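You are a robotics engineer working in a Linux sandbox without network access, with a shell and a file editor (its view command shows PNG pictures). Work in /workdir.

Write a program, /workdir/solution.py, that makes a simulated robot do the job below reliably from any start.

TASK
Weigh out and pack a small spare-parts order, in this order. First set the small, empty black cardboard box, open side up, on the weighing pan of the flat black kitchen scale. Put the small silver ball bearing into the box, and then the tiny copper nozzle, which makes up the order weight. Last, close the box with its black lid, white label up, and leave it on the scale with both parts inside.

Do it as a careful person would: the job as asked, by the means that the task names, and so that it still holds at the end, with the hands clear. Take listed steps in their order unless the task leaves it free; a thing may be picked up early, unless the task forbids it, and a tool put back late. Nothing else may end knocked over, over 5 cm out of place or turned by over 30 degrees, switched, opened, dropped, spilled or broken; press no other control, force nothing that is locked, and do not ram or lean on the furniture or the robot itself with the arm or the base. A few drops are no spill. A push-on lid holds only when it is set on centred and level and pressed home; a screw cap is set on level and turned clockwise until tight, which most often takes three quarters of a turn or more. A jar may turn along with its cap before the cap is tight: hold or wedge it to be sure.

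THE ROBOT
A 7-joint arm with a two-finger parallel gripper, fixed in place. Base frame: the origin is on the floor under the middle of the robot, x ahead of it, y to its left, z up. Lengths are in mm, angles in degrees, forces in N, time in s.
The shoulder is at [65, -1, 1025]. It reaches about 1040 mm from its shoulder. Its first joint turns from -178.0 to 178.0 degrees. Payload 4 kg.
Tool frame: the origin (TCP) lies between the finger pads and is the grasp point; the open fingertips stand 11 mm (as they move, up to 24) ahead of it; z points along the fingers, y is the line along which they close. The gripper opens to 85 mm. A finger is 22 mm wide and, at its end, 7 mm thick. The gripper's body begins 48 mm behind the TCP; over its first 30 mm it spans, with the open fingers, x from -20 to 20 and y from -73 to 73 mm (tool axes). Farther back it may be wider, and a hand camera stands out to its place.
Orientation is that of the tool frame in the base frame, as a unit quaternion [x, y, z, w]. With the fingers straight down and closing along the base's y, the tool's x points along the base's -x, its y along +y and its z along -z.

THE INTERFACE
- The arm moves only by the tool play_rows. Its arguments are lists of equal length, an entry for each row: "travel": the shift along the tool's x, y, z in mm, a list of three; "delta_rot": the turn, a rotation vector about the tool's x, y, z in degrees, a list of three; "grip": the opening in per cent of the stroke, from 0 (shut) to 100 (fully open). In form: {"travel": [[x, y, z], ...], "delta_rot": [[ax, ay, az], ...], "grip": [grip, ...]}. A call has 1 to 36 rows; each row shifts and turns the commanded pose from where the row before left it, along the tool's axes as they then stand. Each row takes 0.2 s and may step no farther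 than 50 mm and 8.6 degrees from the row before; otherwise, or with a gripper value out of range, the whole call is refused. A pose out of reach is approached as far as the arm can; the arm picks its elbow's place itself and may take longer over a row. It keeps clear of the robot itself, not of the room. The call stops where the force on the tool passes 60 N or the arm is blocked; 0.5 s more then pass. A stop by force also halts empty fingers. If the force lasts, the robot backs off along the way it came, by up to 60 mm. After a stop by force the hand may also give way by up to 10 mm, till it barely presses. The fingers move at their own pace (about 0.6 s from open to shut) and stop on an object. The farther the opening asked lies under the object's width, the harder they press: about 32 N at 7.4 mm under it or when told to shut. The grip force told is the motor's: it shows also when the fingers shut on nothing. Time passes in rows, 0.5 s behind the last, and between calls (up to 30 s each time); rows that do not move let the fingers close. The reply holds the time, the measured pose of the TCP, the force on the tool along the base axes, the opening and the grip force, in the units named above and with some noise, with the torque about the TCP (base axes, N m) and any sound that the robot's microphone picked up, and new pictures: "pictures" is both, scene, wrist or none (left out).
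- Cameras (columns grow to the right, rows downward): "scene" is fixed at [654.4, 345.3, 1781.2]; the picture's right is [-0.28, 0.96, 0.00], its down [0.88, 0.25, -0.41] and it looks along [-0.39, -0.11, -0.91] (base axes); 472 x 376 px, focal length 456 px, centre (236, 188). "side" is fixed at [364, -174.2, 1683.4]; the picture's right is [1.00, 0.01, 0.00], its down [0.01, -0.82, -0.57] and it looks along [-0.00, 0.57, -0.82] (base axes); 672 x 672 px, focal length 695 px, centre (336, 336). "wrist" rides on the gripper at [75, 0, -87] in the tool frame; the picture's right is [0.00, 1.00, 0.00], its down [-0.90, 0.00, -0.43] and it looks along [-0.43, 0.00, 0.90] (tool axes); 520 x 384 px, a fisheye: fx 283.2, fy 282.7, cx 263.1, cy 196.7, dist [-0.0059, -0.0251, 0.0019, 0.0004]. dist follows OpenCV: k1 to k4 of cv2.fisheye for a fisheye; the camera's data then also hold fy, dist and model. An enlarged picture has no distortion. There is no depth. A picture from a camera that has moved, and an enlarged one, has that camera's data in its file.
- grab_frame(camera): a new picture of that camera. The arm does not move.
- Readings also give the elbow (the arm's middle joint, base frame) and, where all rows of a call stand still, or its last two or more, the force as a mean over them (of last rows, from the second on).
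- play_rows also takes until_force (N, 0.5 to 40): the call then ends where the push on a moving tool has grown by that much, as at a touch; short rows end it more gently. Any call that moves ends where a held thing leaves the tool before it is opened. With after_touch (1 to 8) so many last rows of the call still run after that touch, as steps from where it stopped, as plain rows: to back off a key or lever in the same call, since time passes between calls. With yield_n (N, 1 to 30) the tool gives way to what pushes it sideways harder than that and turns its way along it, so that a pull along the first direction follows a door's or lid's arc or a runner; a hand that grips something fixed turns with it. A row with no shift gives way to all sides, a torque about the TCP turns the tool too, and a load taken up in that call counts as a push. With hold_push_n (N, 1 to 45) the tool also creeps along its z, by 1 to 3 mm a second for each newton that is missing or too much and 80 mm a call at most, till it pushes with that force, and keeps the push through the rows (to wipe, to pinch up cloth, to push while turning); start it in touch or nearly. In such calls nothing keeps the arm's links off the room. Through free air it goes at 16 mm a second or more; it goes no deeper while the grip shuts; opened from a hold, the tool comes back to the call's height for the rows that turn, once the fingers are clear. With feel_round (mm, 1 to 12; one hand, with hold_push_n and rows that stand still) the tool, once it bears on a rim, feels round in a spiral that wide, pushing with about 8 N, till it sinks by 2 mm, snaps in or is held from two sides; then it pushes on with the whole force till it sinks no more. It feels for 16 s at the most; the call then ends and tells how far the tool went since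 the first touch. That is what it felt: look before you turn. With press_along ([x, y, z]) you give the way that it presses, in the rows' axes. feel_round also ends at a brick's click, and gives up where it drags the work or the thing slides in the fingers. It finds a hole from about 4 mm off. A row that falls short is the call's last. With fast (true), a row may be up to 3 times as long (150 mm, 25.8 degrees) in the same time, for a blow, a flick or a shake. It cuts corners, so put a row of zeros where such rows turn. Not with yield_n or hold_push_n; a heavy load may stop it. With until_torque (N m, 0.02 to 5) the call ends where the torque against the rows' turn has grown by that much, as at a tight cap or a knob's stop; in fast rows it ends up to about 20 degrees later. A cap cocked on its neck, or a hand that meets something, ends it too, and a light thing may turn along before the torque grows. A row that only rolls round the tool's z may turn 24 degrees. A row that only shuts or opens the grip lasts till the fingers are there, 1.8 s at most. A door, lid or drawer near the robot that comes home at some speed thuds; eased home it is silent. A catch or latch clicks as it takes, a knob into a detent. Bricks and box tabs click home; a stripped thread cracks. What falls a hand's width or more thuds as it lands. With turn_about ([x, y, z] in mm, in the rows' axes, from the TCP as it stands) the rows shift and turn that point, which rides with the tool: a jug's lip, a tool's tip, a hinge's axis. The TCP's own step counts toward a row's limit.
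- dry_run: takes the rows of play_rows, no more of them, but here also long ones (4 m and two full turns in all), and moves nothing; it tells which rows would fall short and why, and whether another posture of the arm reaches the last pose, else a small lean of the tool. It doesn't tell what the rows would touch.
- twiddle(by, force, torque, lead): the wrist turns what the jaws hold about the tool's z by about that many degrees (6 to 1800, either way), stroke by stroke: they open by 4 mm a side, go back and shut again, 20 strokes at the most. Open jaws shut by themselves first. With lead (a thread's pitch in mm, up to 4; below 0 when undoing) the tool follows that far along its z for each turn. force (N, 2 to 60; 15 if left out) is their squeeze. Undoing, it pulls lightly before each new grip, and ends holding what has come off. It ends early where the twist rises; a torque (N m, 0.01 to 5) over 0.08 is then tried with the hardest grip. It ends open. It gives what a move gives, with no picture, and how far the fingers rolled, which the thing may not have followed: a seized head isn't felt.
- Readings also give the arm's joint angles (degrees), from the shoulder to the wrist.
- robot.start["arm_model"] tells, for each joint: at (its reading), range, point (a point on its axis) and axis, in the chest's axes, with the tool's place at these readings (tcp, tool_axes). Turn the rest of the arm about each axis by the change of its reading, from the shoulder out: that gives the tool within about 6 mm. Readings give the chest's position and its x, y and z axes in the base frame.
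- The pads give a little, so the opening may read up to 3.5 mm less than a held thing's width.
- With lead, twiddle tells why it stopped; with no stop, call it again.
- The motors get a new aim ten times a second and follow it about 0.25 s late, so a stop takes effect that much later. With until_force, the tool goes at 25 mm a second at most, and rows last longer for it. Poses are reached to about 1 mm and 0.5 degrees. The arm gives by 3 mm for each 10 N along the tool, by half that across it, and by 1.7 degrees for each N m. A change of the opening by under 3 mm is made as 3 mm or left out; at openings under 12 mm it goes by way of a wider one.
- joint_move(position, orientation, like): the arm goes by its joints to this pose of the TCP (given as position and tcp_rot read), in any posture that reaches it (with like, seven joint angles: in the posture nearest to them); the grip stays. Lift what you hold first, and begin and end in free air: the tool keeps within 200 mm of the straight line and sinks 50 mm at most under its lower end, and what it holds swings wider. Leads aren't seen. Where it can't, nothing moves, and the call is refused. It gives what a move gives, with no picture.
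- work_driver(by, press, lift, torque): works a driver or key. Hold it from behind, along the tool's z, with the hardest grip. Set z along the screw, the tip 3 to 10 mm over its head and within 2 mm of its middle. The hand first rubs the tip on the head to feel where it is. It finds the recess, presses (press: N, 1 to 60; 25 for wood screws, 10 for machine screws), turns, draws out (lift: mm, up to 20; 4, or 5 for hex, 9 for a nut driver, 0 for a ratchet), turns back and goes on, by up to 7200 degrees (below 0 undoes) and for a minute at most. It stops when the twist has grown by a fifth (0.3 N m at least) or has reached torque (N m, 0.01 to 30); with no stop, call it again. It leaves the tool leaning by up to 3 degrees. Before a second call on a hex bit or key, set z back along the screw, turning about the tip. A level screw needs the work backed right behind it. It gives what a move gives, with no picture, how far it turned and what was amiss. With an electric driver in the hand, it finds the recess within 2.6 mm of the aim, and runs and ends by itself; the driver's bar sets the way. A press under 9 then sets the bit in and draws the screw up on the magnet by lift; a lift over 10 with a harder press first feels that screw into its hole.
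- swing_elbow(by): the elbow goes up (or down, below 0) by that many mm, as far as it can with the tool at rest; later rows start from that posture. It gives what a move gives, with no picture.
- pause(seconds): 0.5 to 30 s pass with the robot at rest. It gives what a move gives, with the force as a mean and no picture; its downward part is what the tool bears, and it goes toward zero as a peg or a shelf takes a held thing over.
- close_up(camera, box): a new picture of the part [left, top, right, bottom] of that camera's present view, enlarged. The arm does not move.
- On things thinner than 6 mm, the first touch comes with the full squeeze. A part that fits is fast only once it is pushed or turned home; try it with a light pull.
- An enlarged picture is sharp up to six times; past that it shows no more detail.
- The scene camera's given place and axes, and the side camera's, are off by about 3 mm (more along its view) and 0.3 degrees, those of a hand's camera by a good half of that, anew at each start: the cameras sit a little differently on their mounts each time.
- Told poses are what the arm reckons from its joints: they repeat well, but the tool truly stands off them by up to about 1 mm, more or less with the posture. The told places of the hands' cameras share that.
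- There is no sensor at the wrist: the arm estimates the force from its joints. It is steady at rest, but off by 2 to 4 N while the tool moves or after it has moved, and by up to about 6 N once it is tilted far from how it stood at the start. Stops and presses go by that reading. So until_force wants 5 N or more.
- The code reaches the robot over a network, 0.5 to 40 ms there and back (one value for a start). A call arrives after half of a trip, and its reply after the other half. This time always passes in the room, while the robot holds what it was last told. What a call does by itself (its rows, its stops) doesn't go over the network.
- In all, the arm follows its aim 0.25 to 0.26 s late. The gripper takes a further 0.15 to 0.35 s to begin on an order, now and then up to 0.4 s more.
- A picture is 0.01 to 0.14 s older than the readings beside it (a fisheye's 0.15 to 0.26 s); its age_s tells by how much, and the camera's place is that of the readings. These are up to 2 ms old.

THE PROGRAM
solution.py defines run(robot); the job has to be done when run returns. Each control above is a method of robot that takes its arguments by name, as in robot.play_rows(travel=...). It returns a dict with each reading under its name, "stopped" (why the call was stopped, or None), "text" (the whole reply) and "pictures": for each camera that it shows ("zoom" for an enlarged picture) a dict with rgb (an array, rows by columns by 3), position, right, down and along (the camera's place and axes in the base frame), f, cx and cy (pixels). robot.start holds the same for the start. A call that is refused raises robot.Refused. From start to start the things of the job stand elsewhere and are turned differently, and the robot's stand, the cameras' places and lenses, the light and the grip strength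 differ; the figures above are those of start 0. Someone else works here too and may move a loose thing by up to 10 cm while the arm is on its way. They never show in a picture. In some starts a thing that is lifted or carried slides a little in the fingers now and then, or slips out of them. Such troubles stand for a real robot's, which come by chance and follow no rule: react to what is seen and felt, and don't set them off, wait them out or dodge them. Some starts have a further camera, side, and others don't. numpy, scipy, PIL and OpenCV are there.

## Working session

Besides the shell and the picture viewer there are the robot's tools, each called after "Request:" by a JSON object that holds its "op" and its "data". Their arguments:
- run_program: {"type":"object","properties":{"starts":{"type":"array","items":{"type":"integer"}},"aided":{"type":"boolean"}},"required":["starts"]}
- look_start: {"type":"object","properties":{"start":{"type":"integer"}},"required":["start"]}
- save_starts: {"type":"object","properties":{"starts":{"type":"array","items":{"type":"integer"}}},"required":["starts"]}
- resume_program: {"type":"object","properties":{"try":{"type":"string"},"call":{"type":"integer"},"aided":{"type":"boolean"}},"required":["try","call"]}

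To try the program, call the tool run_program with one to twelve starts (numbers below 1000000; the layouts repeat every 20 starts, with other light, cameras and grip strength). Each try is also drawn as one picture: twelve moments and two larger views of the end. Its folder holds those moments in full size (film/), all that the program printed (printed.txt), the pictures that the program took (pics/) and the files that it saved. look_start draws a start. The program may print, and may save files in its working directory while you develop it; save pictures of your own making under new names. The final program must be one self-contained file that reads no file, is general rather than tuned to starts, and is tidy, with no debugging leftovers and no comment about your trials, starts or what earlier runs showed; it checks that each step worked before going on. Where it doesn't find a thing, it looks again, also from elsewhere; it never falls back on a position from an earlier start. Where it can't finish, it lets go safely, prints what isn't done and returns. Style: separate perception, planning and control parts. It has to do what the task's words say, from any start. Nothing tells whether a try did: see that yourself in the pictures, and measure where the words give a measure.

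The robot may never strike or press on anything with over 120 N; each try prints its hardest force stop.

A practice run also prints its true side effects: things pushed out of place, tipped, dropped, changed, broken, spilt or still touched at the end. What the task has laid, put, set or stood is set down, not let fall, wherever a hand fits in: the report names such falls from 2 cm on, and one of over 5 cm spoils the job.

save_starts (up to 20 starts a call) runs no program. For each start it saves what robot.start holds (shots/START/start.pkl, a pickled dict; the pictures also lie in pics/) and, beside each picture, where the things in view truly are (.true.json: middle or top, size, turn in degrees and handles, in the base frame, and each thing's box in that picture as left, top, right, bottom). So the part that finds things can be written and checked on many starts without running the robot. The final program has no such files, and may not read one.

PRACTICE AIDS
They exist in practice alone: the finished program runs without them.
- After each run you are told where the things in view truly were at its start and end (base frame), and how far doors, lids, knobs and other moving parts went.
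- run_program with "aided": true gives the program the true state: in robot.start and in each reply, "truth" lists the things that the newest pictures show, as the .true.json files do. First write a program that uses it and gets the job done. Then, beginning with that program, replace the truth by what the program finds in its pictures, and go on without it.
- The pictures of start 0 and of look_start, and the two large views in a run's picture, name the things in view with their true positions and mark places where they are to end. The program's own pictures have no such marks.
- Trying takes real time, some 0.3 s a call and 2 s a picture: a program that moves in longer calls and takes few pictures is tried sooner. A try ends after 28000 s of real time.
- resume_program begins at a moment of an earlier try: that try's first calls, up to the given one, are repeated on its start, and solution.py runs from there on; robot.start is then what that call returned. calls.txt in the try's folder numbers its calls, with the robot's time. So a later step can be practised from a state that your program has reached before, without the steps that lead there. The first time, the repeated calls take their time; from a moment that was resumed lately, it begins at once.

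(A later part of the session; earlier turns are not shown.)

```bash
cd /workdir && wc -l src/*.py | tr '\n' ' '; grep -n "RAISED" runs/009_start0/log.txt | cut -c1-200; grep -n -m1 -B22 -A12 "let_go" runs/009_start0/log.txt | cut -c1-230
```

```text
  105 src/a_geom.py   106 src/b_view.py   206 src/c_find.py    99 src/d_scene.py   192 src/e_plan.py   106 src/f_arm.py   281 src/g_job.py  1095 total 60-   #42 play_ n12 [553.2 92.8 1026.3 y10.8 t25.4] w85.1/0.1 F[0.8, -0.1, 1.0] j3=-24.0 j4=102.6 t77.9  
61-find( bearing V17 [582.7  99.1 878.1] 16 True) -> 0.93[582.2 99.6 878.1 y0.0 t0.0] 0.0s TRUE [581.0, 100.0, 883.0] y-64.0 t0 foot880.0
62-find( bearing V18 [582.2  99.6 878.1] 12) -> 1.00[582.1 99.3 880.3 y-0.0 t1.7] 0.0s TRUE [581.0, 100.0, 883.0] y-64.0 t0 foot880.0
63-locate( bearing) -> ([582.1 99.3 880.3 y-0.0 t1.7],V17) 5.8s TRUE [581.0, 100.0, 883.0] y-64.0 t0 foot880.0
64-plan_grip(bearing [582.1 99.3 880.3 y0.0 t0.0] arr(438, 3) 878.11 () False) -> grip[0.0 0.0 26.3 y30.0 t0.0]w22.0 0.0s TRUE [581.0, 100.0, 883.0] y-64.0 t0 foot880.0
65-   #45 play_ n7 [582.4 99.0 947.8 y30.1 t0.1] w34.4/0.0 F[1.8, -0.3, 1.6] j3=-24.5 j4=76.1 t80.0  
66-confirm( bearing V19 [582.1 99.3 880.3 y0.0 t0.0]) -> [582.2 99.2 880.4 y0.0 t0.3] 0.0s TRUE [581.0, 100.0, 883.0] y-64.0 t0 foot880.0
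67-   #47 play_ n3 [581.6 98.9 925.9 y30.0 t0.1] w34.4/0.1 F[1.2, 1.0, 2.4] j3=-24.0 j4=78.4 t81.3  
68-   #48 play_ n2 [582.6 99.0 927.1 y30.0 t0.1] w34.4/0.0 F[1.1, 0.7, 1.7] j3=-24.0 j4=78.1 t82.2  
69-   #49 play_ n5 [583.0 99.2 906.8 y30.0 t0.1] w34.4/0.0 F[2.0, 0.4, 3.9] j3=-23.5 j4=79.8 t83.7  
70-confirm( bearing V20 [582.2 99.2 880.4 y0.0 t0.0]) -> [581.9 99.5 880.2 y-0.0 t0.2] 0.0s TRUE [581.0, 100.0, 883.0] y-64.0 t0 foot880.0
71-   #51 play_ n2 [582.7 100.5 906.7 y30.0 t0.1] w34.4/0.1 F[2.0, 0.4, 3.3] j3=-23.5 j4=79.9 t84.7  
72-   #52 play_ n2 [582.1 99.0 906.7 y30.0 t0.5] w34.4/0.1 F[3.2, 1.2, 2.5] j3=-23.5 j4=79.5 t85.6  
73-   #53 play_ n1 [582.1 99.0 906.5 y30.0 t0.5] w22.0/18.9 F[3.2, 0.5, 2.6] j3=-23.5 j4=79.5 t86.6  
74-pick( bearing) -> None 11.3s TRUE [582.0, 100.0, 884.0] y-65.0 t0 foot880.0
75-plan_drop(bearing grip[0.0 0.0 26.3 y30.0 t0.0]w22.0 [409.7 507.5 897.9 y44.7 t0.0] ()) -> [410.7 502.2 932.8 y134.7 t0.0] 0.0s TRUE [582.0, 100.0, 884.0] y-65.0 t0 foot880.0
76-plan_detour([581.9  99.5 921.9] [455.4 461.3 921.9] arr(438, 3)) -> [647.2 175.3 921.9] 0.0s
77-   #54 play_ n4 [581.8 98.5 948.4 y30.0 t0.5] w22.0/18.9 F[0.8, 1.2, 0.2] j3=-24.0 j4=75.6 t87.9  
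78-   #55 play_ n5 [646.9 175.3 947.9 y30.0 t0.5] w22.0/19.1 F[-0.1, 0.8, -0.2] j3=-21.9 j4=53.3 t89.4  
79-   #56 play_ n15 [456.3 460.7 948.7 y134.6 t0.4] w17.3/0.0 F[2.6, -0.9, 0.1] j3=-43.6 j4=54.3 t92.8 stopped in row 15: the held thing left the tool; t 
80-   #57 play_ n1 [456.1 460.8 948.6 y134.6 t0.4] w28.3/0.1 F[2.6, -0.5, -0.2] j3=-43.6 j4=54.3 t93.9  
81-   #58 play_ n4 [455.9 461.0 990.5 y134.6 t0.4] w28.3/0.0 F[2.2, 1.4, -0.5] j3=-43.7 j4=48.5 t95.3  
82:let_go() -> None 1.3s
83-   #59 play_ n15 [392.9 481.6 1027.5 y55.4 t25.4] w84.7/0.0 F[2.1, -0.3, 1.7] j3=-29.3 j4=87.5 t98.8  
84-find( box V21 [409.7 507.5 897.9] 16 True) -> 0.89[410.8 509.3 896.1 y45.0 t0.0] 0.1s TRUE [409.0, 508.0, 905.0] y45.0 t0 foot898.0
85-find( box V22 [410.8 509.3 896.1] 12) -> 1.00[409.7 508.2 898.3 y44.8 t0.0] 0.2s TRUE [409.0, 508.0, 905.0] y45.0 t0 foot898.0
86-locate( box) -> ([409.7 508.2 898.3 y44.8 t0.0],V21) 3.5s TRUE [409.0, 508.0, 905.0] y45.0 t0 foot898.0
87-find_scale( V21 [395.3 492.8 878.1] 110) -> True 0.3s
88-contents( V23 [409.7 508.2 898.3 y44.8 t0.0]) -> {} 0.0s
89-next_step() -> <lambda> 4.6s
90-   #63 play_ n3 [436.3 437.4 1027.9 y49.2 t25.5] w84.7/0.1 F[1.5, -1.7, 1.5] j3=-27.6 j4=89.1 t100.9  
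91-find( bearing V24 [456.  460.7 924.1] 16 True) -> None 0.0s TRUE [476.0, 431.0, 883.0] y25.0 t0 foot880.0
92-find( bearing V24 [456.  460.7 924.1] 120 True) -> 0.92[477.5 431.2 878.1 y0.0 t0.0] 0.2s TRUE [476.0, 431.0, 883.0] y25.0 t0 foot880.0
93-   #65 play_ n2 [456.4 408.9 1027.6 y46.0 t25.5] w84.7/0.2 F[1.9, -0.5, 1.1] j3=-26.7 j4=90.5 t102.0  
94-find( bearing V25 [477.5 431.2 878.1] 16 True) -> 0.93[477.5 431.2 878.1 y0.0 t0.0] 0.0s TRUE [476.0, 431.0, 883.0] y25.0 t0 foot880.0
```

```bash
cd /workdir && grep -n "stopped\|^pick\|^locate\|measure_\|is_closed\|lid_on\|is_lying\|RAISED\|plan_grip\|recheck_box" runs/009_start0/log.txt | cut -c1-210 | sed -n 8,70p
```

```text
63:locate( bearing) -> ([582.1 99.3 880.3 y-0.0 t1.7],V17) 5.8s TRUE [581.0, 100.0, 883.0] y-64.0 t0 foot880.0
64:plan_grip(bearing [582.1 99.3 880.3 y0.0 t0.0] arr(438, 3) 878.11 () False) -> grip[0.0 0.0 26.3 y30.0 t0.0]w22.0 0.0s TRUE [581.0, 100.0, 883.0] y-64.0 t0 foot880.0
74:pick( bearing) -> None 11.3s TRUE [582.0, 100.0, 884.0] y-65.0 t0 foot880.0
79:   #56 play_ n15 [456.3 460.7 948.7 y134.6 t0.4] w17.3/0.0 F[2.6, -0.9, 0.1] j3=-43.6 j4=54.3 t92.8 stopped in row 15: the held thing left the tool; t 
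86:locate( box) -> ([409.7 508.2 898.3 y44.8 t0.0],V21) 3.5s TRUE [409.0, 508.0, 905.0] y45.0 t0 foot898.0
96:locate( bearing) -> ([477.4 430.3 880.1 y-0.0 t2.1],V25) 3.5s TRUE [476.0, 431.0, 883.0] y25.0 t0 foot880.0
97:plan_grip(bearing [477.4 430.3 880.1 y0.0 t0.0] arr(2114, 3) 878.11 () False) -> grip[0.0 0.0 26.3 y135.0 t0.0]w22.0 0.0s TRUE [476.0, 431.0, 883.0] y25.0 t0 foot880.0
107:pick( bearing) -> None 10.8s TRUE [476.0, 431.0, 884.0] y25.0 t0 foot880.0
114:recheck_box() -> [409.9 507.9 897.2 y44.8 t0.0] 0.7s TRUE [409.0, 508.0, 905.0] y45.0 t0 foot898.0
124:locate( box) -> ([409.9 507.7 898.0 y44.8 t0.0],V30) 3.2s TRUE [409.0, 508.0, 905.0] y45.0 t0 foot898.0
137:locate( nozzle) -> ([606.4 150.8 878.1 y49.4 t0.0],V33) 2.7s TRUE [605.0, 151.0, 886.0] y-85.0 t0 foot880.0
138:is_lying(V35 (878.11,0.44,0.17) [606.4 150.8 878.1 y49.4 t0.0]) -> False 0.0s
139:plan_grip(nozzle [606.4 150.8 878.1 y49.4 t0.0] arr(305, 3) 878.11 () False) -> grip[-3.5 3.5 28.1 y-45.0 t0.0]w8.0 0.0s TRUE [605.0, 151.0, 886.0] y-85.0 t0 foot880.0
148:pick( nozzle) -> None 8.4s TRUE [605.0, 151.0, 886.0] y-85.0 t0 foot880.0
155:recheck_box() -> [409.3 508.0 898.9 y44.8 t0.0] 0.7s TRUE [409.0, 508.0, 905.0] y45.0 t0 foot898.0
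165:locate( box) -> ([409.7 507.9 897.9 y44.9 t0.0],V39) 2.6s TRUE [409.0, 508.0, 905.0] y45.0 t0 foot898.0
178:locate( lid) -> ([536.9 198.9 880.7 y132.2 t0.6],V42) 10.5s TRUE [536.0, 199.0, 886.0] y132.0 t0 foot880.0
179:plan_grip(lid [536.9 198.9 880.7 y132.2 t0.6] arr(164, 3) 878.11 ([409.7 507.9 921.9 y44.9 t0.0],[409.7 507.9 921.9 y-135.1 t0.0]) False) -> grip[0.0 0.0 25.1 y180.0 t0.0]w44.8 0.0s TRUE [536.0, 199.0, 886.
187:pick( lid ([409.7 507.9 921.9 y44.9 t0.0],[409.7 507.9 921.9 y-135.1 t0.0])) -> None 15.3s TRUE [537.0, 199.0, 887.0] y132.0 t1 foot880.0
190:   #126 play_ n5 [531.5 297.9 946.5 y-47.6 t0.1] w40.1/0.0 F[0.1, -1.3, 1.2] j3=-1.2 j4=70.3 t173.3 stopped in row 5: the held thing left the tool; th 
196:lid_on_box() -> None 2.6s TRUE [535.0, 247.0, 886.0] y133.0 t0 foot880.0
200:locate( box) -> ([409.6 508.1 897.9 y44.8 t0.0],V47) 4.6s TRUE [409.0, 508.0, 905.0] y45.0 t0 foot898.0
210:locate( lid) -> ([536.4 246.6 880.8 y132.6 t0.5],V51) 3.8s TRUE [535.0, 247.0, 886.0] y133.0 t0 foot880.0
211:plan_grip(lid [536.4 246.6 880.8 y132.6 t0.5] arr(125, 3) 878.11 ([409.6 508.1 921.9 y44.8 t0.0],[409.6 508.1 921.9 y-135.2 t0.0]) False) -> grip[0.0 0.0 25.1 y180.0 t0.0]w44.8 0.0s TRUE [535.0, 247.0, 886.
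219:pick( lid ([409.6 508.1 921.9 y44.8 t0.0],[409.6 508.1 921.9 y-135.2 t0.0])) -> None 8.7s TRUE [535.0, 247.0, 886.0] y133.0 t0 foot880.0
221:   #147 play_ n4 [536.2 246.8 947.5 y-47.3 t0.2] w40.1/0.1 F[1.2, 0.5, 0.6] j3=-1.7 j4=75.3 t195.2 stopped in row 4: the held thing left the tool; th 
227:lid_on_box() -> None 2.1s TRUE [537.0, 247.0, 886.0] y138.0 t0 foot880.0
231:locate( box) -> ([409.7 508.1 897.7 y44.8 t0.0],V56) 2.3s TRUE [409.0, 508.0, 905.0] y45.0 t0 foot898.0
238:locate( lid) -> ([538.4 246.4 881.0 y138.1 t0.5],V59) 2.2s TRUE [537.0, 247.0, 886.0] y138.0 t0 foot880.0
239:plan_grip(lid [538.4 246.4 881.0 y138.1 t0.5] arr(120, 3) 878.11 ([409.7 508.1 921.7 y44.8 t0.0],[409.7 508.1 921.7 y-135.2 t0.0]) False) -> grip[0.0 0.0 25.1 y180.0 t0.0]w44.8 0.0s TRUE [537.0, 247.0, 886.
249:pick( lid ([409.7 508.1 921.7 y44.8 t0.0],[409.7 508.1 921.7 y-135.2 t0.0])) -> None 8.0s TRUE [537.0, 247.0, 886.0] y138.0 t0 foot880.0
255:recheck_box() -> [409.1 507.7 897.9 y44.8 t0.0] 0.7s TRUE [409.0, 508.0, 905.0] y45.0 t0 foot898.0
256:measure_lid() -> [363.2 462.2 917.6 y-135.4 t0.2] 0.7s TRUE [362.0, 462.0, 924.0] y-135.0 t0 foot917.0
258:measure_lid() -> [408.2 504.0 924.4 y-135.3 t8.4] 0.7s TRUE [408.0, 503.0, 931.0] y-135.0 t9 foot919.0
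264:measure_lid() -> [409.9 511.4 901.8 y-135.2 t0.4] 0.7s TRUE [409.0, 512.0, 908.0] y-135.0 t0 foot901.0
265:is_closed([409.9 511.4 901.8 y-135.2 t0.4] [409.1 507.7 897.9 y44.8 t0.0]) -> True 0.0s
271:lid_on_box() -> [410.1 511.4 903.0 y-135.2 t0.5] 1.4s TRUE [409.0, 511.0, 908.0] y-135.0 t0 foot902.0
272:is_closed([410.1 511.4 903.0 y-135.2 t0.5] [409.1 507.7 897.9 y44.8 t0.0]) -> True 0.0s
```

View /workdir/runs/009_start0/film.png

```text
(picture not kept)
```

```bash
cd /workdir && ls && ls src dev runs && wc -l src/*.py && cat dev/build.sh && cat src/a_geom.py src/b_view.py
```

```text
__pycache__
dev
pics
runs
shots
solution.py
src
start0
v
dev:
build.sh
collect.py
lib0.py
lib1.py
load.py
mont.py
sheet.py
t_close.py
t_col.py
t_find.py
t_fing.py
t_geo.py
t_geo2.py
t_lid.py
t_mount.py
t_v.py
trace.py

runs:
002_start0
003_start0
004_start0
005_start0
005_start1
005_start2
005_start3
005_start4
005_start5
006_start1
007_start0
008_start0
008_start1
008_start12
008_start14
008_start18
008_start2
008_start3
008_start6
008_start7
008_start8
009_start0

src:
a_geom.py
b_view.py
c_find.py
d_scene.py
e_plan.py
f_arm.py
g_job.py
  105 src/a_geom.py
  106 src/b_view.py
  206 src/c_find.py
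   99 src/d_scene.py
  192 src/e_plan.py
  106 src/f_arm.py
  281 src/g_job.py
 1095 total
#!/bin/bash
cd /workdir; cat src/*.py > solution.py; [ "$1" = t ] && cat dev/trace.py >> solution.py; [ -n "$2" ] && cat $2 >> solution.py; python3 -m py_compile solution.py && wc -l solution.py
"""Weigh out and pack a spare-parts order: box on the scale, bearing in, nozzle in, lid on.

Lengths are in mm, angles in degrees, forces in N. The parts of this file are geometry,
perception (hand camera only), planning, control, and the job that ties them together.
"""
from collections import namedtuple

import cv2
import numpy as np
from scipy import ndimage
from scipy.spatial.transform import Rotation

# Sizes of the things. A thing's frame has its origin in the middle of its underside, z up.
SCALE = np.array([216.0, 168.0, 18.0])      # x runs from the display to the far end
DISPLAY = (-98.0, -73.0, -30.0, 30.0)       # x from, x to, y from, y to
PAN_MIDDLE, PAN = np.array([18.0, 0.0, 18.0]), np.array([140.0, 146.0])
BOX, WALL, FLOOR = np.array([53.5, 39.5, 15.0]), 1.55, 2.0
LID, LID_WALL = np.array([58.8, 44.8, 13.0]), 2.0
LABEL = (-28.0, 28.0, -22.0, 14.0)          # on the lid's top, with the barcode towards -y
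BEARING, BORE, SEAL = np.array([22.0, 22.0, 7.0]), 4.0, (6.1, 9.3)      # radii: bore, dark seal
NOZZLE = np.array([8.0, 8.0, 12.0])

# The hand, in the tool frame.
FINGER_WIDTH, FINGER_END, FINGER_THICK = 22.0, 7.0, 13.0
FULL_OPENING = 85.0
CAMERA_PLACE, CAMERA_PITCH = np.array([75.0, 0.0, -87.0]), 25.5

UP = np.array([0.0, 0.0, 1.0])


# ----------------------------------------------------------------------------- geometry

class Pose:
    """A place p and an orientation R. Calling it maps points from its frame to the outer one."""

    def __init__(self, p=(0, 0, 0), R=np.eye(3)):
        self.p, self.R = np.array(p, float), np.array(R, float)

    def __call__(self, points):
        return np.asarray(points, float) @ self.R.T + self.p

    def __matmul__(self, other):
        return Pose(self(other.p), self.R @ other.R)

    def inverse(self):
        return Pose(-self.p @ self.R, self.R.T)

    def shifted(self, by):
        return Pose(self.p + by, self.R)

    @property
    def yaw(self):
        return np.degrees(np.arctan2(self.R[1, 0], self.R[0, 0]))

    @property
    def tilt(self):
        return np.degrees(np.arccos(np.clip(abs(self.R[2, 2]), 0, 1)))


def turn(vector):
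    return Rotation.from_rotvec(np.array(vector, float), degrees=True).as_matrix()


def turn_of(R):
    return Rotation.from_matrix(R).as_rotvec(degrees=True)


def level(x, y, z, yaw=0.0):
    return Pose([x, y, z], turn(yaw * UP))


def direction(angle):
    return np.array([np.cos(np.radians(angle)), np.sin(np.radians(angle)), 0.0])


def nearest(angle, to, period=360.0):
    """The equivalent of an angle that lies nearest to another."""
    return angle + period * np.round((to - angle) / period)


def apart(a, b):
    """The horizontal distance between two points."""
    return float(np.hypot(a[0] - b[0], a[1] - b[1]))


def rectangle(x0, x1, y0, y1, z):
    """Corners, anticlockwise as seen from above."""
    return np.array([[x0, y0, z], [x1, y0, z], [x1, y1, z], [x0, y1, z]], float)


def outline(size, z, inset=0.0):
    x, y = size[0] / 2 - inset, size[1] / 2 - inset
    return rectangle(-x, x, -y, y, z)


def circle(radius, z, count=24):
    return np.array([radius * direction(a) + z * UP for a in np.arange(count) * 360 / count])


def fingertip(opening):
    """How far the fingertips stand ahead of the TCP; they swing forward as the jaws shut."""
    return np.sqrt(57.5 ** 2 - (opening / 2 - 5.5) ** 2) - 32.4


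MOUNT = Pose(CAMERA_PLACE, turn([0, -CAMERA_PITCH, 0]) @ turn([0, 0, 90]))


# ----------------------------------------------------------------------------- perception

class View:
    """An enlarged (pinhole) picture of the hand camera, and the pose that it was taken from."""

    def __init__(self, picture, tool, mount):
        self.tool, self.camera = tool, tool @ mount
        self.f, self.centre = picture["f"], np.array([picture["cx"], picture["cy"]])
        self.rgb = picture["rgb"].astype(np.float32)
        self.grey = np.log(self.rgb.mean(2) + 8)
        red, green, blue = cv2.split(np.log(cv2.GaussianBlur(self.rgb, (0, 0), 0.8) + 8))
        self.warm, self.red = red - blue, red - green

    def project(self, points):
        q = self.camera.inverse()(points)
        return self.centre + self.f * q[..., :2] / np.maximum(q[..., 2:], 1.0)

    def resolution(self, point):
        """Pixels per mm at a point."""
        return self.f / max(self.camera.inverse()(point)[2], 1.0)

    def middle(self, z):
        """The point at a height that shows in the middle of the picture."""
        ray = self.camera.R @ [*(np.array(self.grey.shape[::-1]) / 2 - self.centre), self.f]
        return self.camera.p + ray * (z - self.camera.p[2]) / ray[2]

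    def on_plane(self, layer, plane, half, k):
        """A layer of the picture laid onto a plane, k pixels per mm; NaN where it is unseen."""
        n = round(half * k)
        seen = self.camera.inverse() @ plane
        lens = np.array([[self.f, 0, self.centre[0]], [0, self.f, self.centre[1]], [0, 0, 1]])
        H = lens @ np.column_stack([seen.R[:, :2] / k, seen([-n / k, -n / k, 0])])
        return cv2.warpPerspective(layer, H, (2 * n + 1,) * 2, borderValue=np.nan,
                                   flags=cv2.INTER_LINEAR | cv2.WARP_INVERSE_MAP)


def pieces(corners, sign, length=9.0, closed=True):
    """Cuts a line into short edges (a, b, sign); sign is +1 if its left is brighter, 0 if unknown."""
    ends = list(corners) + list(corners[:1]) * closed
    edges = []
    for a, b in zip(ends, ends[1:]):
        cuts = np.linspace(a, b, 1 + max(1, round(np.linalg.norm(b - a) / length)))
        edges += [(p, q, sign) for p, q in zip(cuts, cuts[1:])]
    return edges


def fit_edges(view, edges, pose, slack, reaches=(2.0, 1.0, 0.6, 0.4), squash=(0, 0, 0)):
    """Moves a model's edges onto those in the picture, searching ever less far from them.

    slack is the doubt about the pose's three shifts and three turns, in its own axes, and
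    squash that about its size along them. Returns the fitted pose and, for each edge, the
    step in brightness that was found on it.
    """
    a, b, sign = (np.array(column, float) for column in zip(*edges))
    middle, slack = (a + b) / 2, np.array(slack, float)
    offsets = np.linspace(-3, 3, 61)

    def moved(x):
        return pose @ Pose(x[:3] * slack[:3], turn(x[3:6] * slack[3:]) * (1 + x[6] * np.array(squash)))

    x, rows = np.zeros(7), np.arange(len(a))
    for reach in reaches:
        now = moved(x)
        k = view.resolution(now(middle.mean(0)))
        pa, pb = view.project(now(a)), view.project(now(b))
        left = (pb - pa)[:, ::-1] * [1, -1] / np.linalg.norm(pb - pa, axis=1)[:, None]
        along = pa[:, None] + (pb - pa)[:, None] * np.linspace(0.05, 0.95, 15)[:, None]
        spots = along[:, :, None] + left[:, None, None] * (offsets * reach * k)[:, None]
        spots = spots.reshape(-1, len(offsets), 2).astype(np.float32)
        shade = cv2.remap(view.grey, spots, None, cv2.INTER_LINEAR, borderMode=cv2.BORDER_REPLICATE)
        profile = np.sqrt(np.exp(shade).reshape(len(a), -1, len(offsets)).mean(1))
        blur = max(0.8 / k, 0.15 * reach) / (0.1 * reach)
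        step = ndimage.gaussian_filter1d(profile, blur, order=1, mode="nearest") * blur * 2.5
        step = np.where(sign[:, None] == 0, abs(step), step * sign[:, None])
        crest = (step > np.roll(step, 1, 1)) & (step >= np.roll(step, -1, 1)) & (step > 0)
        best = np.argmax(crest * step * np.exp(-offsets ** 2 / 2), axis=1).clip(1, len(offsets) - 2)
        before, peak, after = (step[rows, best + i] for i in (-1, 0, 1))
        fine = (before - after) / np.minimum(2 * (before - 2 * peak + after), -1e-9)
        found = (offsets[best] + 0.1 * fine.clip(-1, 1)) * reach
        strength = peak * crest[rows, best]
        origin = view.project(now(middle))

        def miss(x):
            return np.sum((view.project(moved(x)(middle)) - origin) * left, axis=1) / k - found

        for _ in range(4):
            error = miss(x)
            J = np.array([miss(x + 0.01 * unit) - error for unit in np.eye(7)]).T / 0.01
            weight = np.minimum(strength, 1.0) / (1 + (2 * error / reach) ** 2) / (0.3 * reach) ** 2
            x = x - np.linalg.solve(J.T * weight @ J + np.eye(7), J.T * weight @ error + x)
    return moved(np.append(x[:6], 0)), strength * (abs(miss(x)) < max(0.3, 0.8 / k))


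def calibrate_mount(pictures):
    """Finds the camera's true place on the hand from the outline of the fully open fingers."""
    blend = dict(pictures[0], rgb=np.mean([picture["rgb"] for picture in pictures], axis=0))
    tip, side, edges = fingertip(FULL_OPENING), FINGER_WIDTH / 2, []
    for sign in (1, -1):
        y = sign * FULL_OPENING / 2
        edges += pieces(np.array([[side - 5, y, tip], [5 - side, y, tip]]), -sign, 4, False)
        edges += pieces(np.array([[-side, y, tip - 6], [-side, y, tip - 22]]), -sign, 4, False)
    view = View(blend, Pose(), MOUNT)
    fingers, steps = fit_edges(view, edges, Pose(), [3, 3, 3, 0, 0, 0])
    return MOUNT.shifted(-fingers.p) if np.mean(steps > 0.3) > 0.8 else MOUNT
```

```bash
cd /workdir && cat src/c_find.py src/d_scene.py
```

```text
Bench = namedtuple("Bench", "z warm red")           # its height and its wood's colour
Sighting = namedtuple("Sighting", "score pose")


def measure_bench(views):
    """The wood's colour, and the height at which the wood looks alike in overlapping views."""
    grey, warm, red = (np.array([getattr(v, name) for v in views]) for name in ("grey", "warm", "red"))
    light = grey > np.percentile(grey, 60)
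    bench = Bench(None, np.median(warm[light]), np.median(red[light]))
    grains = []
    for view in views:
        grain = cv2.GaussianBlur(view.grey, (0, 0), 1.2) - cv2.GaussianBlur(view.grey, (0, 0), 5)
        wood = cv2.erode(np.uint8(neutral(view, bench) < 0.5), np.ones((9, 9), np.uint8))
        grains.append(np.tanh(grain / 0.03) * wood)
    x, y, top = np.mean([view.camera.p for view in views], axis=0)

    def likeness(z):
        laid = np.nan_to_num([v.on_plane(g, level(x, y, z), 450, 0.5) for v, g in zip(views, grains)])
        return (laid.sum(0) ** 2).sum() / (laid ** 2).sum()

    z = max(np.arange(top - 600, top - 250, 4.0), key=likeness)
    return bench._replace(z=max(z + np.arange(-4, 4.1, 0.25), key=likeness))


def neutral(view, bench):
    """0 on bare wood, 1 on black, white or steel things and on the hand itself."""
    dark = np.percentile(view.grey, 90) - 1.3 - view.grey
    return np.clip(np.maximum((bench.warm - view.warm - 0.04) / 0.16, dark / 0.2), 0, 1).astype(np.float32)


def distinct(sightings, gap, count=4):
    """The best sightings that are not one and the same."""
    kept = []
    for one in sorted(sightings, key=lambda s: -s.score):
        if len(kept) < count and all(apart(one.pose.p, other.pose.p) > gap for other in kept):
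            kept.append(one)
    return kept


def peaks(scores, plane, k, gap, count=3):
    """The highest places of a map that is centred on a plane's origin."""
    scores, r, found = np.nan_to_num(scores, nan=-9), round(gap * k), []
    for _ in range(count):
        row, column = np.unravel_index(np.argmax(scores), scores.shape)
        place = (np.array([column, row]) - len(scores) // 2) / k
        found.append(Sighting(float(scores[row, column]), plane @ level(*place, 0)))
        scores[max(0, row - r):row + r + 1, max(0, column - r):column + r + 1] = -9
    return found


def sweep(view, layers, size, pattern, support, half, k, yaws):
    """Scores a pattern at every place and yaw within half of the support's origin.

    The pattern gets, for each layer, a function that gives the layer's mean over a
    rectangle (x from, x to, y from, y to) on the thing's top; unseen parts count as 0.
    """
    n, margin = round(half * k), round((size[0] / 2 + 20) * k)
    blur = max(0.3, 0.4 * view.resolution(support.p) / k)
    layers = [cv2.GaussianBlur(layer, (0, 0), blur) for layer in layers]

    def means(layer, top):
        sums = cv2.integral(np.nan_to_num(view.on_plane(layer, top, (n + margin) / k, k)), sdepth=cv2.CV_64F)

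        def mean(*bounds):
            x0, x1, y0, y1 = (margin + int(np.floor(bound * k + 1)) for bound in bounds)
            strip = sums[y1:y1 + 2 * n + 1] - sums[y0:y0 + 2 * n + 1]
            return (strip[:, x1:x1 + 2 * n + 1] - strip[:, x0:x0 + 2 * n + 1]) / ((x1 - x0) * (y1 - y0))
        return mean

    found = []
    for yaw in yaws:
        top = support @ level(0, 0, size[2], yaw)
        scores = pattern(*[means(layer, top) for layer in layers])
        found += peaks(scores, support @ level(0, 0, 0, yaw), k, size[1] / 2)
    return distinct(found, size[1] / 2)


def bands(x0, x1, y0, y1, start, end, trim=0.0):
    """The four strips that lie from start to end outside a rectangle's sides; +y comes last."""
    return [(x0 - end, x0 - start, y0 + trim, y1 - trim), (x1 + start, x1 + end, y0 + trim, y1 - trim),
            (x0 + trim, x1 - trim, y0 - end, y0 - start), (x0 + trim, x1 - trim, y1 + start, y1 + end)]


def bounds_of(size):
    return -size[0] / 2, size[0] / 2, -size[1] / 2, size[1] / 2


def spot_scale(view, bench, support, half):
    """A large slab that is not wood, with a bright, greenish display near one end."""
    def pattern(slab, grey, red):
        inside = [slab(*band) for band in bands(*bounds_of(SCALE), -14, -2, 20)]
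        outside = [slab(*band) for band in bands(*bounds_of(SCALE), 2, 14, 20)]
        steps = np.sort(np.subtract(inside, outside) / 2, axis=0)
        around = bands(*DISPLAY, 2, 8)
        lit = grey(*DISPLAY) - np.mean([grey(*band) for band in around], axis=0)
        green = np.mean([red(*band) for band in around], axis=0) - red(*DISPLAY)
        display = np.clip(lit / 0.6, 0, 1) / 2 + np.clip(green / 0.08, 0, 1) / 2
        return (steps.mean(0) + steps[1] + display) / 3
    layers = [2 * neutral(view, bench) - 1, view.grey, view.red]
    return sweep(view, layers, SCALE, pattern, support, half, 0.4, range(0, 360, 5))


def spot_box(view, bench, support, half):
    """A black patch of the box's size with wood round it."""
    def pattern(black, wood):
        inside = np.min([black(*band) for band in bands(*bounds_of(BOX), -14, -2, 2)], axis=0)
        outside = np.sort([wood(*band) for band in bands(*bounds_of(BOX), 4, 11)], axis=0)
        return inside * (outside.mean(0) + outside[1]) / 2
    black = np.clip((np.percentile(view.grey, 90) - 0.4 - view.grey) / 0.4, 0, 1).astype(np.float32)
    layers = [black, 1 - neutral(view, bench)]
    return sweep(view, layers, BOX * [1, 1, 0.5], pattern, support, half, 0.6, range(0, 180, 15))


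def spot_rim(view, bench, support, half, yaws=range(0, 180, 3)):
    """The two edges of the box's rim on all four sides; this works on the black pan too."""
    def pattern(shade):
        total = 0
        for part in (-1, 1):
            x, y = np.sort([2 * part, (BOX[0] / 2 - 3) * part]), np.sort([2 * part, (BOX[1] / 2 - 3) * part])
            inner, rim, outer = (
                np.array([shade(*band[:2], *y) for band in strips[:2]] + [shade(*x, *band[2:]) for band in strips[2:]])
                for strips in (bands(*bounds_of(BOX), *span) for span in ((-WALL - 1, -WALL), (-WALL, 0), (0, 1))))
            total = total + (np.tanh(abs(rim - inner) / 0.15) + np.tanh(abs(rim - outer) / 0.15)) / 4
        return (total.min(0) + total.mean(0)) / 2
    return sweep(view, [view.grey], BOX, pattern, support, half, 2.0, yaws)


def spot_lid(view, bench, support, half, yaws=range(0, 360, 8)):
    """A white label with a barcode along one side and a black strip along the other."""
    def pattern(blue):
        inside = [blue(*band) for band in bands(*LABEL, -2.5, 0, 3)]
        outside = [blue(*band) for band in bands(*LABEL, 0, 2.5, 3)]
        steps = np.tanh(np.subtract(inside, outside) / 0.4)
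        strip = blue(-25, 25, -30, -24) - blue(-25, 25, 15, 21)
        bars = [blue(-26, -20, *y) + blue(20, 26, *y) - 2 * blue(-18, 18, *y) for y in ((-17.5, -12.5), (4.5, 9.5))]
        way_round = np.tanh(strip / 0.5) + np.tanh((bars[0] - bars[1]) / 0.4)
        return 0.5 * steps.min(0) + 0.3 * steps.mean(0) + 0.1 * way_round
    return sweep(view, [np.log(view.rgb[..., 2] + 8)], LID, pattern, support, half, 0.6, yaws)


def spot_bearing(view, bench, support, half):
    """Two bright steel rings with a dark seal between them."""
    k = 2.0
    grey = cv2.GaussianBlur(view.grey, (0, 0), max(0.3, 0.4 * view.resolution(support.p) / k))
    grey = view.on_plane(grey, support @ level(0, 0, BEARING[2]), half, k)
    unseen, grey = np.float32(np.isnan(grey)), np.nan_to_num(grey)
    radius = np.hypot(*np.mgrid[-12 * k:12 * k + 1, -12 * k:12 * k + 1]) / k
    face = (radius > BORE) & (radius < BEARING[0] / 2 - 0.3)
    weight = face / face.sum()
    rings = np.clip(abs(radius - np.mean(SEAL)) - np.ptp(SEAL) / 2, -0.7, 0.7)
    rings -= (rings * weight).sum()
    rings /= np.sqrt((rings ** 2 * weight).sum())
    spread = cv2.filter2D(grey ** 2, -1, weight) - cv2.filter2D(grey, -1, weight) ** 2
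    scores = cv2.filter2D(grey, -1, rings * weight) / np.sqrt(spread.clip(0) + 0.1 ** 2)
    return peaks(np.where(cv2.filter2D(unseen, -1, weight) < 0.01, scores, 0), support, k, BEARING[0] / 2)


def copper_patches(view, bench, support, half):
    """Small patches that are redder than the wood: sighting (x along the patch), length, breadth."""
    k = 3.0
    red = cv2.GaussianBlur(view.red, (0, 0), max(0.3, 0.4 * view.resolution(support.p)))
    red = np.nan_to_num(view.on_plane(red, support @ level(0, 0, NOZZLE[2] / 2), half, k) - bench.red)
    disc = cv2.getStructuringElement(cv2.MORPH_ELLIPSE, (7, 7))
    mask = cv2.morphologyEx(np.uint8(red > 0.15), cv2.MORPH_CLOSE, disc)
    for contour in cv2.findContours(mask, cv2.RETR_EXTERNAL, cv2.CHAIN_APPROX_SIMPLE)[0]:
        m = cv2.moments(cv2.convexHull(contour))
        if not 15 < m["m00"] / k ** 2 < 170:
            continue
        left, top, width, height = cv2.boundingRect(contour)
        redness = np.percentile(red[top:top + height, left:left + width], 80)
        place = (np.array([m["m10"], m["m01"]]) / m["m00"] - len(red) // 2) / k
        spreads, axes = np.linalg.eigh(np.array([[m["mu20"], m["mu11"]], [m["mu11"], m["mu02"]]]) / m["m00"])
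        breadth, length = 4 * np.sqrt(spreads) / k
        score = min(redness / 0.35, 1) * min(breadth / 6, 1) * min(16 / length, 1) ** 2
        yaw = np.degrees(np.arctan2(axes[1, 1], axes[0, 1]))
        yield Sighting(score, support @ level(*place, 0, yaw)), length, breadth


def spot_nozzle(view, bench, support, half):
    return distinct([one for one, _, _ in copper_patches(view, bench, support, half)], NOZZLE[0])


def is_lying(view, bench, nozzle):
    """Whether the nozzle, seen from straight above, is on its side."""
    return any(length > 1.35 * breadth for _, length, breadth in copper_patches(view, bench, nozzle, 12))


def fit_box(view, guess):
    edges = pieces(outline(BOX, BOX[2]), 0) + pieces(outline(BOX, BOX[2], WALL), 0)
    fits = [fit_edges(view, edges, guess @ level(0, 0, 0, yaw), (2, 2, 1.5, 0, 0, 3), (1.0, 0.6, 0.4))
            for yaw in (-4, -2, 0, 2, 4)]
    return max((Sighting(np.tanh(steps / 0.15).mean(), pose) for pose, steps in fits), key=lambda s: s.score)


def fit_lid(view, guess, squash=(0, 0, 0)):
    edges = pieces(rectangle(*LABEL, LID[2]), 1)
    pose, steps = fit_edges(view, edges, guess, (4, 4, 4, 5, 5, 6), (4, 3, 2, 1, 0.6, 0.4), squash)
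    return Sighting(np.mean(steps > 0.8), pose)


def fit_bearing(view, guess):
    edges = pieces(circle(SEAL[0], BEARING[2]), 1) + pieces(circle(SEAL[1], BEARING[2]), -1)
    pose, steps = fit_edges(view, edges, guess, (3, 3, 1.5, 8, 8, 0), (1.5, 1, 0.6, 0.4))
    return Sighting(np.mean(steps > 0.5), pose)


# How each thing is found and held: spot finds it in a wide view and pinpoint in a close one,
# with a score of at least trust. It is gripped squeeze under its width, fingertips clear of its foot.
Kind = namedtuple("Kind", "name size spot pinpoint fit trust squeeze clear")
THE_BOX = Kind("box", BOX, spot_box, spot_rim, fit_box, 0.65, 4.5, 2.5)
THE_BEARING = Kind("bearing", BEARING, spot_bearing, spot_bearing, fit_bearing, 0.7, 5.0, 1.5)
THE_NOZZLE = Kind("nozzle", NOZZLE, spot_nozzle, spot_nozzle, None, 0.6, 5.0, 3.0)
THE_LID = Kind("lid", LID, spot_lid, spot_lid, fit_lid, 0.7, 4.8, 2.5)


def within(pose, size, points, margin=0.0):
    """Whether points lie over a thing's footprint, widened by a margin."""
    return np.all(abs(pose.inverse()(points)[..., :2]) <= np.array(size[:2]) / 2 + margin, axis=-1)


def is_closed(lid, box):
    """Whether the lid sits level and home on the box, which it may have nudged a little."""
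    home = box.p[2] + BOX[2] + LID_WALL - LID[2]
    return lid.tilt < 3 and abs(lid.p[2] - home) < 2.2 and apart(lid.p, box.p) < 12


class Scene:
    """What is known of the bench and the scale, and what follows for the things on them."""

    def __init__(self, bench):
        self.bench, self.scale = bench, None

    @property
    def pan(self):
        return self.scale @ Pose(PAN_MIDDLE)

    def height_at(self, point):
        on_scale = self.scale is not None and within(self.scale, SCALE, point)
        return self.bench.z + SCALE[2] * on_scale

    def is_on_pan(self, box):
        return box.tilt < 5 and within(self.pan, PAN, box(outline(BOX, 0)), -3).all()

    def find_scale(self, view, near, half):
        """Updates the scale's pose; returns whether it was seen."""
        best = spot_scale(view, self.bench, level(near[0], near[1], self.bench.z), half)[0]
        if best.score > 0.7:
            self.scale = best.pose
        return best.score > 0.7

    def find(self, kind, view, near, half, rough=False):
        """The best sighting within half of a point, on the bench or on the scale, or None."""
        heights = {self.height_at(near + half * np.array([x, y, 0])) for x in (-1, 0, 1) for y in (-1, 0, 1)}
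        found = []
        for z in heights:
            spot = kind.spot if rough and z == self.bench.z else kind.pinpoint
            found += [one for one in spot(view, self.bench, level(near[0], near[1], z), half)
                      if self.height_at(one.pose.p) == z]
        best = max(found, key=lambda one: one.score, default=None)
        if best and kind.fit and not rough:
            best = kind.fit(view, best.pose)
        return best if best and best.score > kind.trust else None

    def confirm(self, kind, view, pose):
        """The exact pose of a thing that should be at about this one, or None if it isn't."""
        if kind.fit:
            found = [kind.fit(view, pose)]
            if found[0].score < 0.9:
                found += [kind.fit(view, one.pose) for one in kind.pinpoint(view, self.bench, pose, 8)[:1]]
        else:
            found = [one._replace(pose=Pose(one.pose.p, pose.R)) for one in kind.pinpoint(view, self.bench, pose, 16)]
        best = max(found, key=lambda one: one.score, default=None)
        if best is None or best.score < kind.trust:
            return None
        if kind is THE_BOX and abs(nearest(best.pose.yaw - pose.yaw, 0)) > 90:
            return best.pose @ level(0, 0, 0, 180)
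        return best.pose

    def contents(self, view, box):
        """The poses of the parts that lie on the box's floor, by name."""
        found = {}
        for kind in (THE_BEARING, THE_NOZZLE):
            for one in kind.pinpoint(view, self.bench, box.shifted(FLOOR * UP), 40):
                if one.score > kind.trust and within(box, BOX - 2 * WALL, one.pose.p, 3 - kind.size[0] / 2):
                    found.setdefault(kind.name, one.pose)
        return found

    def obstacles(self, view, kind, pose):
        """The tops of what stands round a thing that is seen from above, as points."""
        k, half = 0.25, 148
        plane = level(pose.p[0], pose.p[1], self.bench.z, view.tool.yaw)
        solid = np.maximum(neutral(view, self.bench), np.float32(view.red > self.bench.red + 0.15))
        solid = view.on_plane(cv2.GaussianBlur(solid, (0, 0), 3), plane, half, k)
        y, x = np.mgrid[-half:half + 1:1 / k, -half:half + 1:1 / k]
        cells = plane(np.dstack([x, y, 0 * x]))
        past_bench_edge = np.cumsum(solid < 0.5, axis=1) > 1
        clutter = (solid > 0.5) & past_bench_edge & ~within(self.scale, SCALE, cells, 10)
        labels, _ = ndimage.label(clutter & ~within(pose, kind.size, cells, 7), np.ones((3, 3)))
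        heights = SCALE[2] * within(self.scale, SCALE, cells, 2)
        for label, (rows, columns) in enumerate(ndimage.find_objects(labels), 1):
            small = max(rows.stop - rows.start, columns.stop - columns.start) / k < 90
            heights[labels == label] = 18 if small else 100
        return (cells + heights[..., None] * UP)[heights > 0]
```

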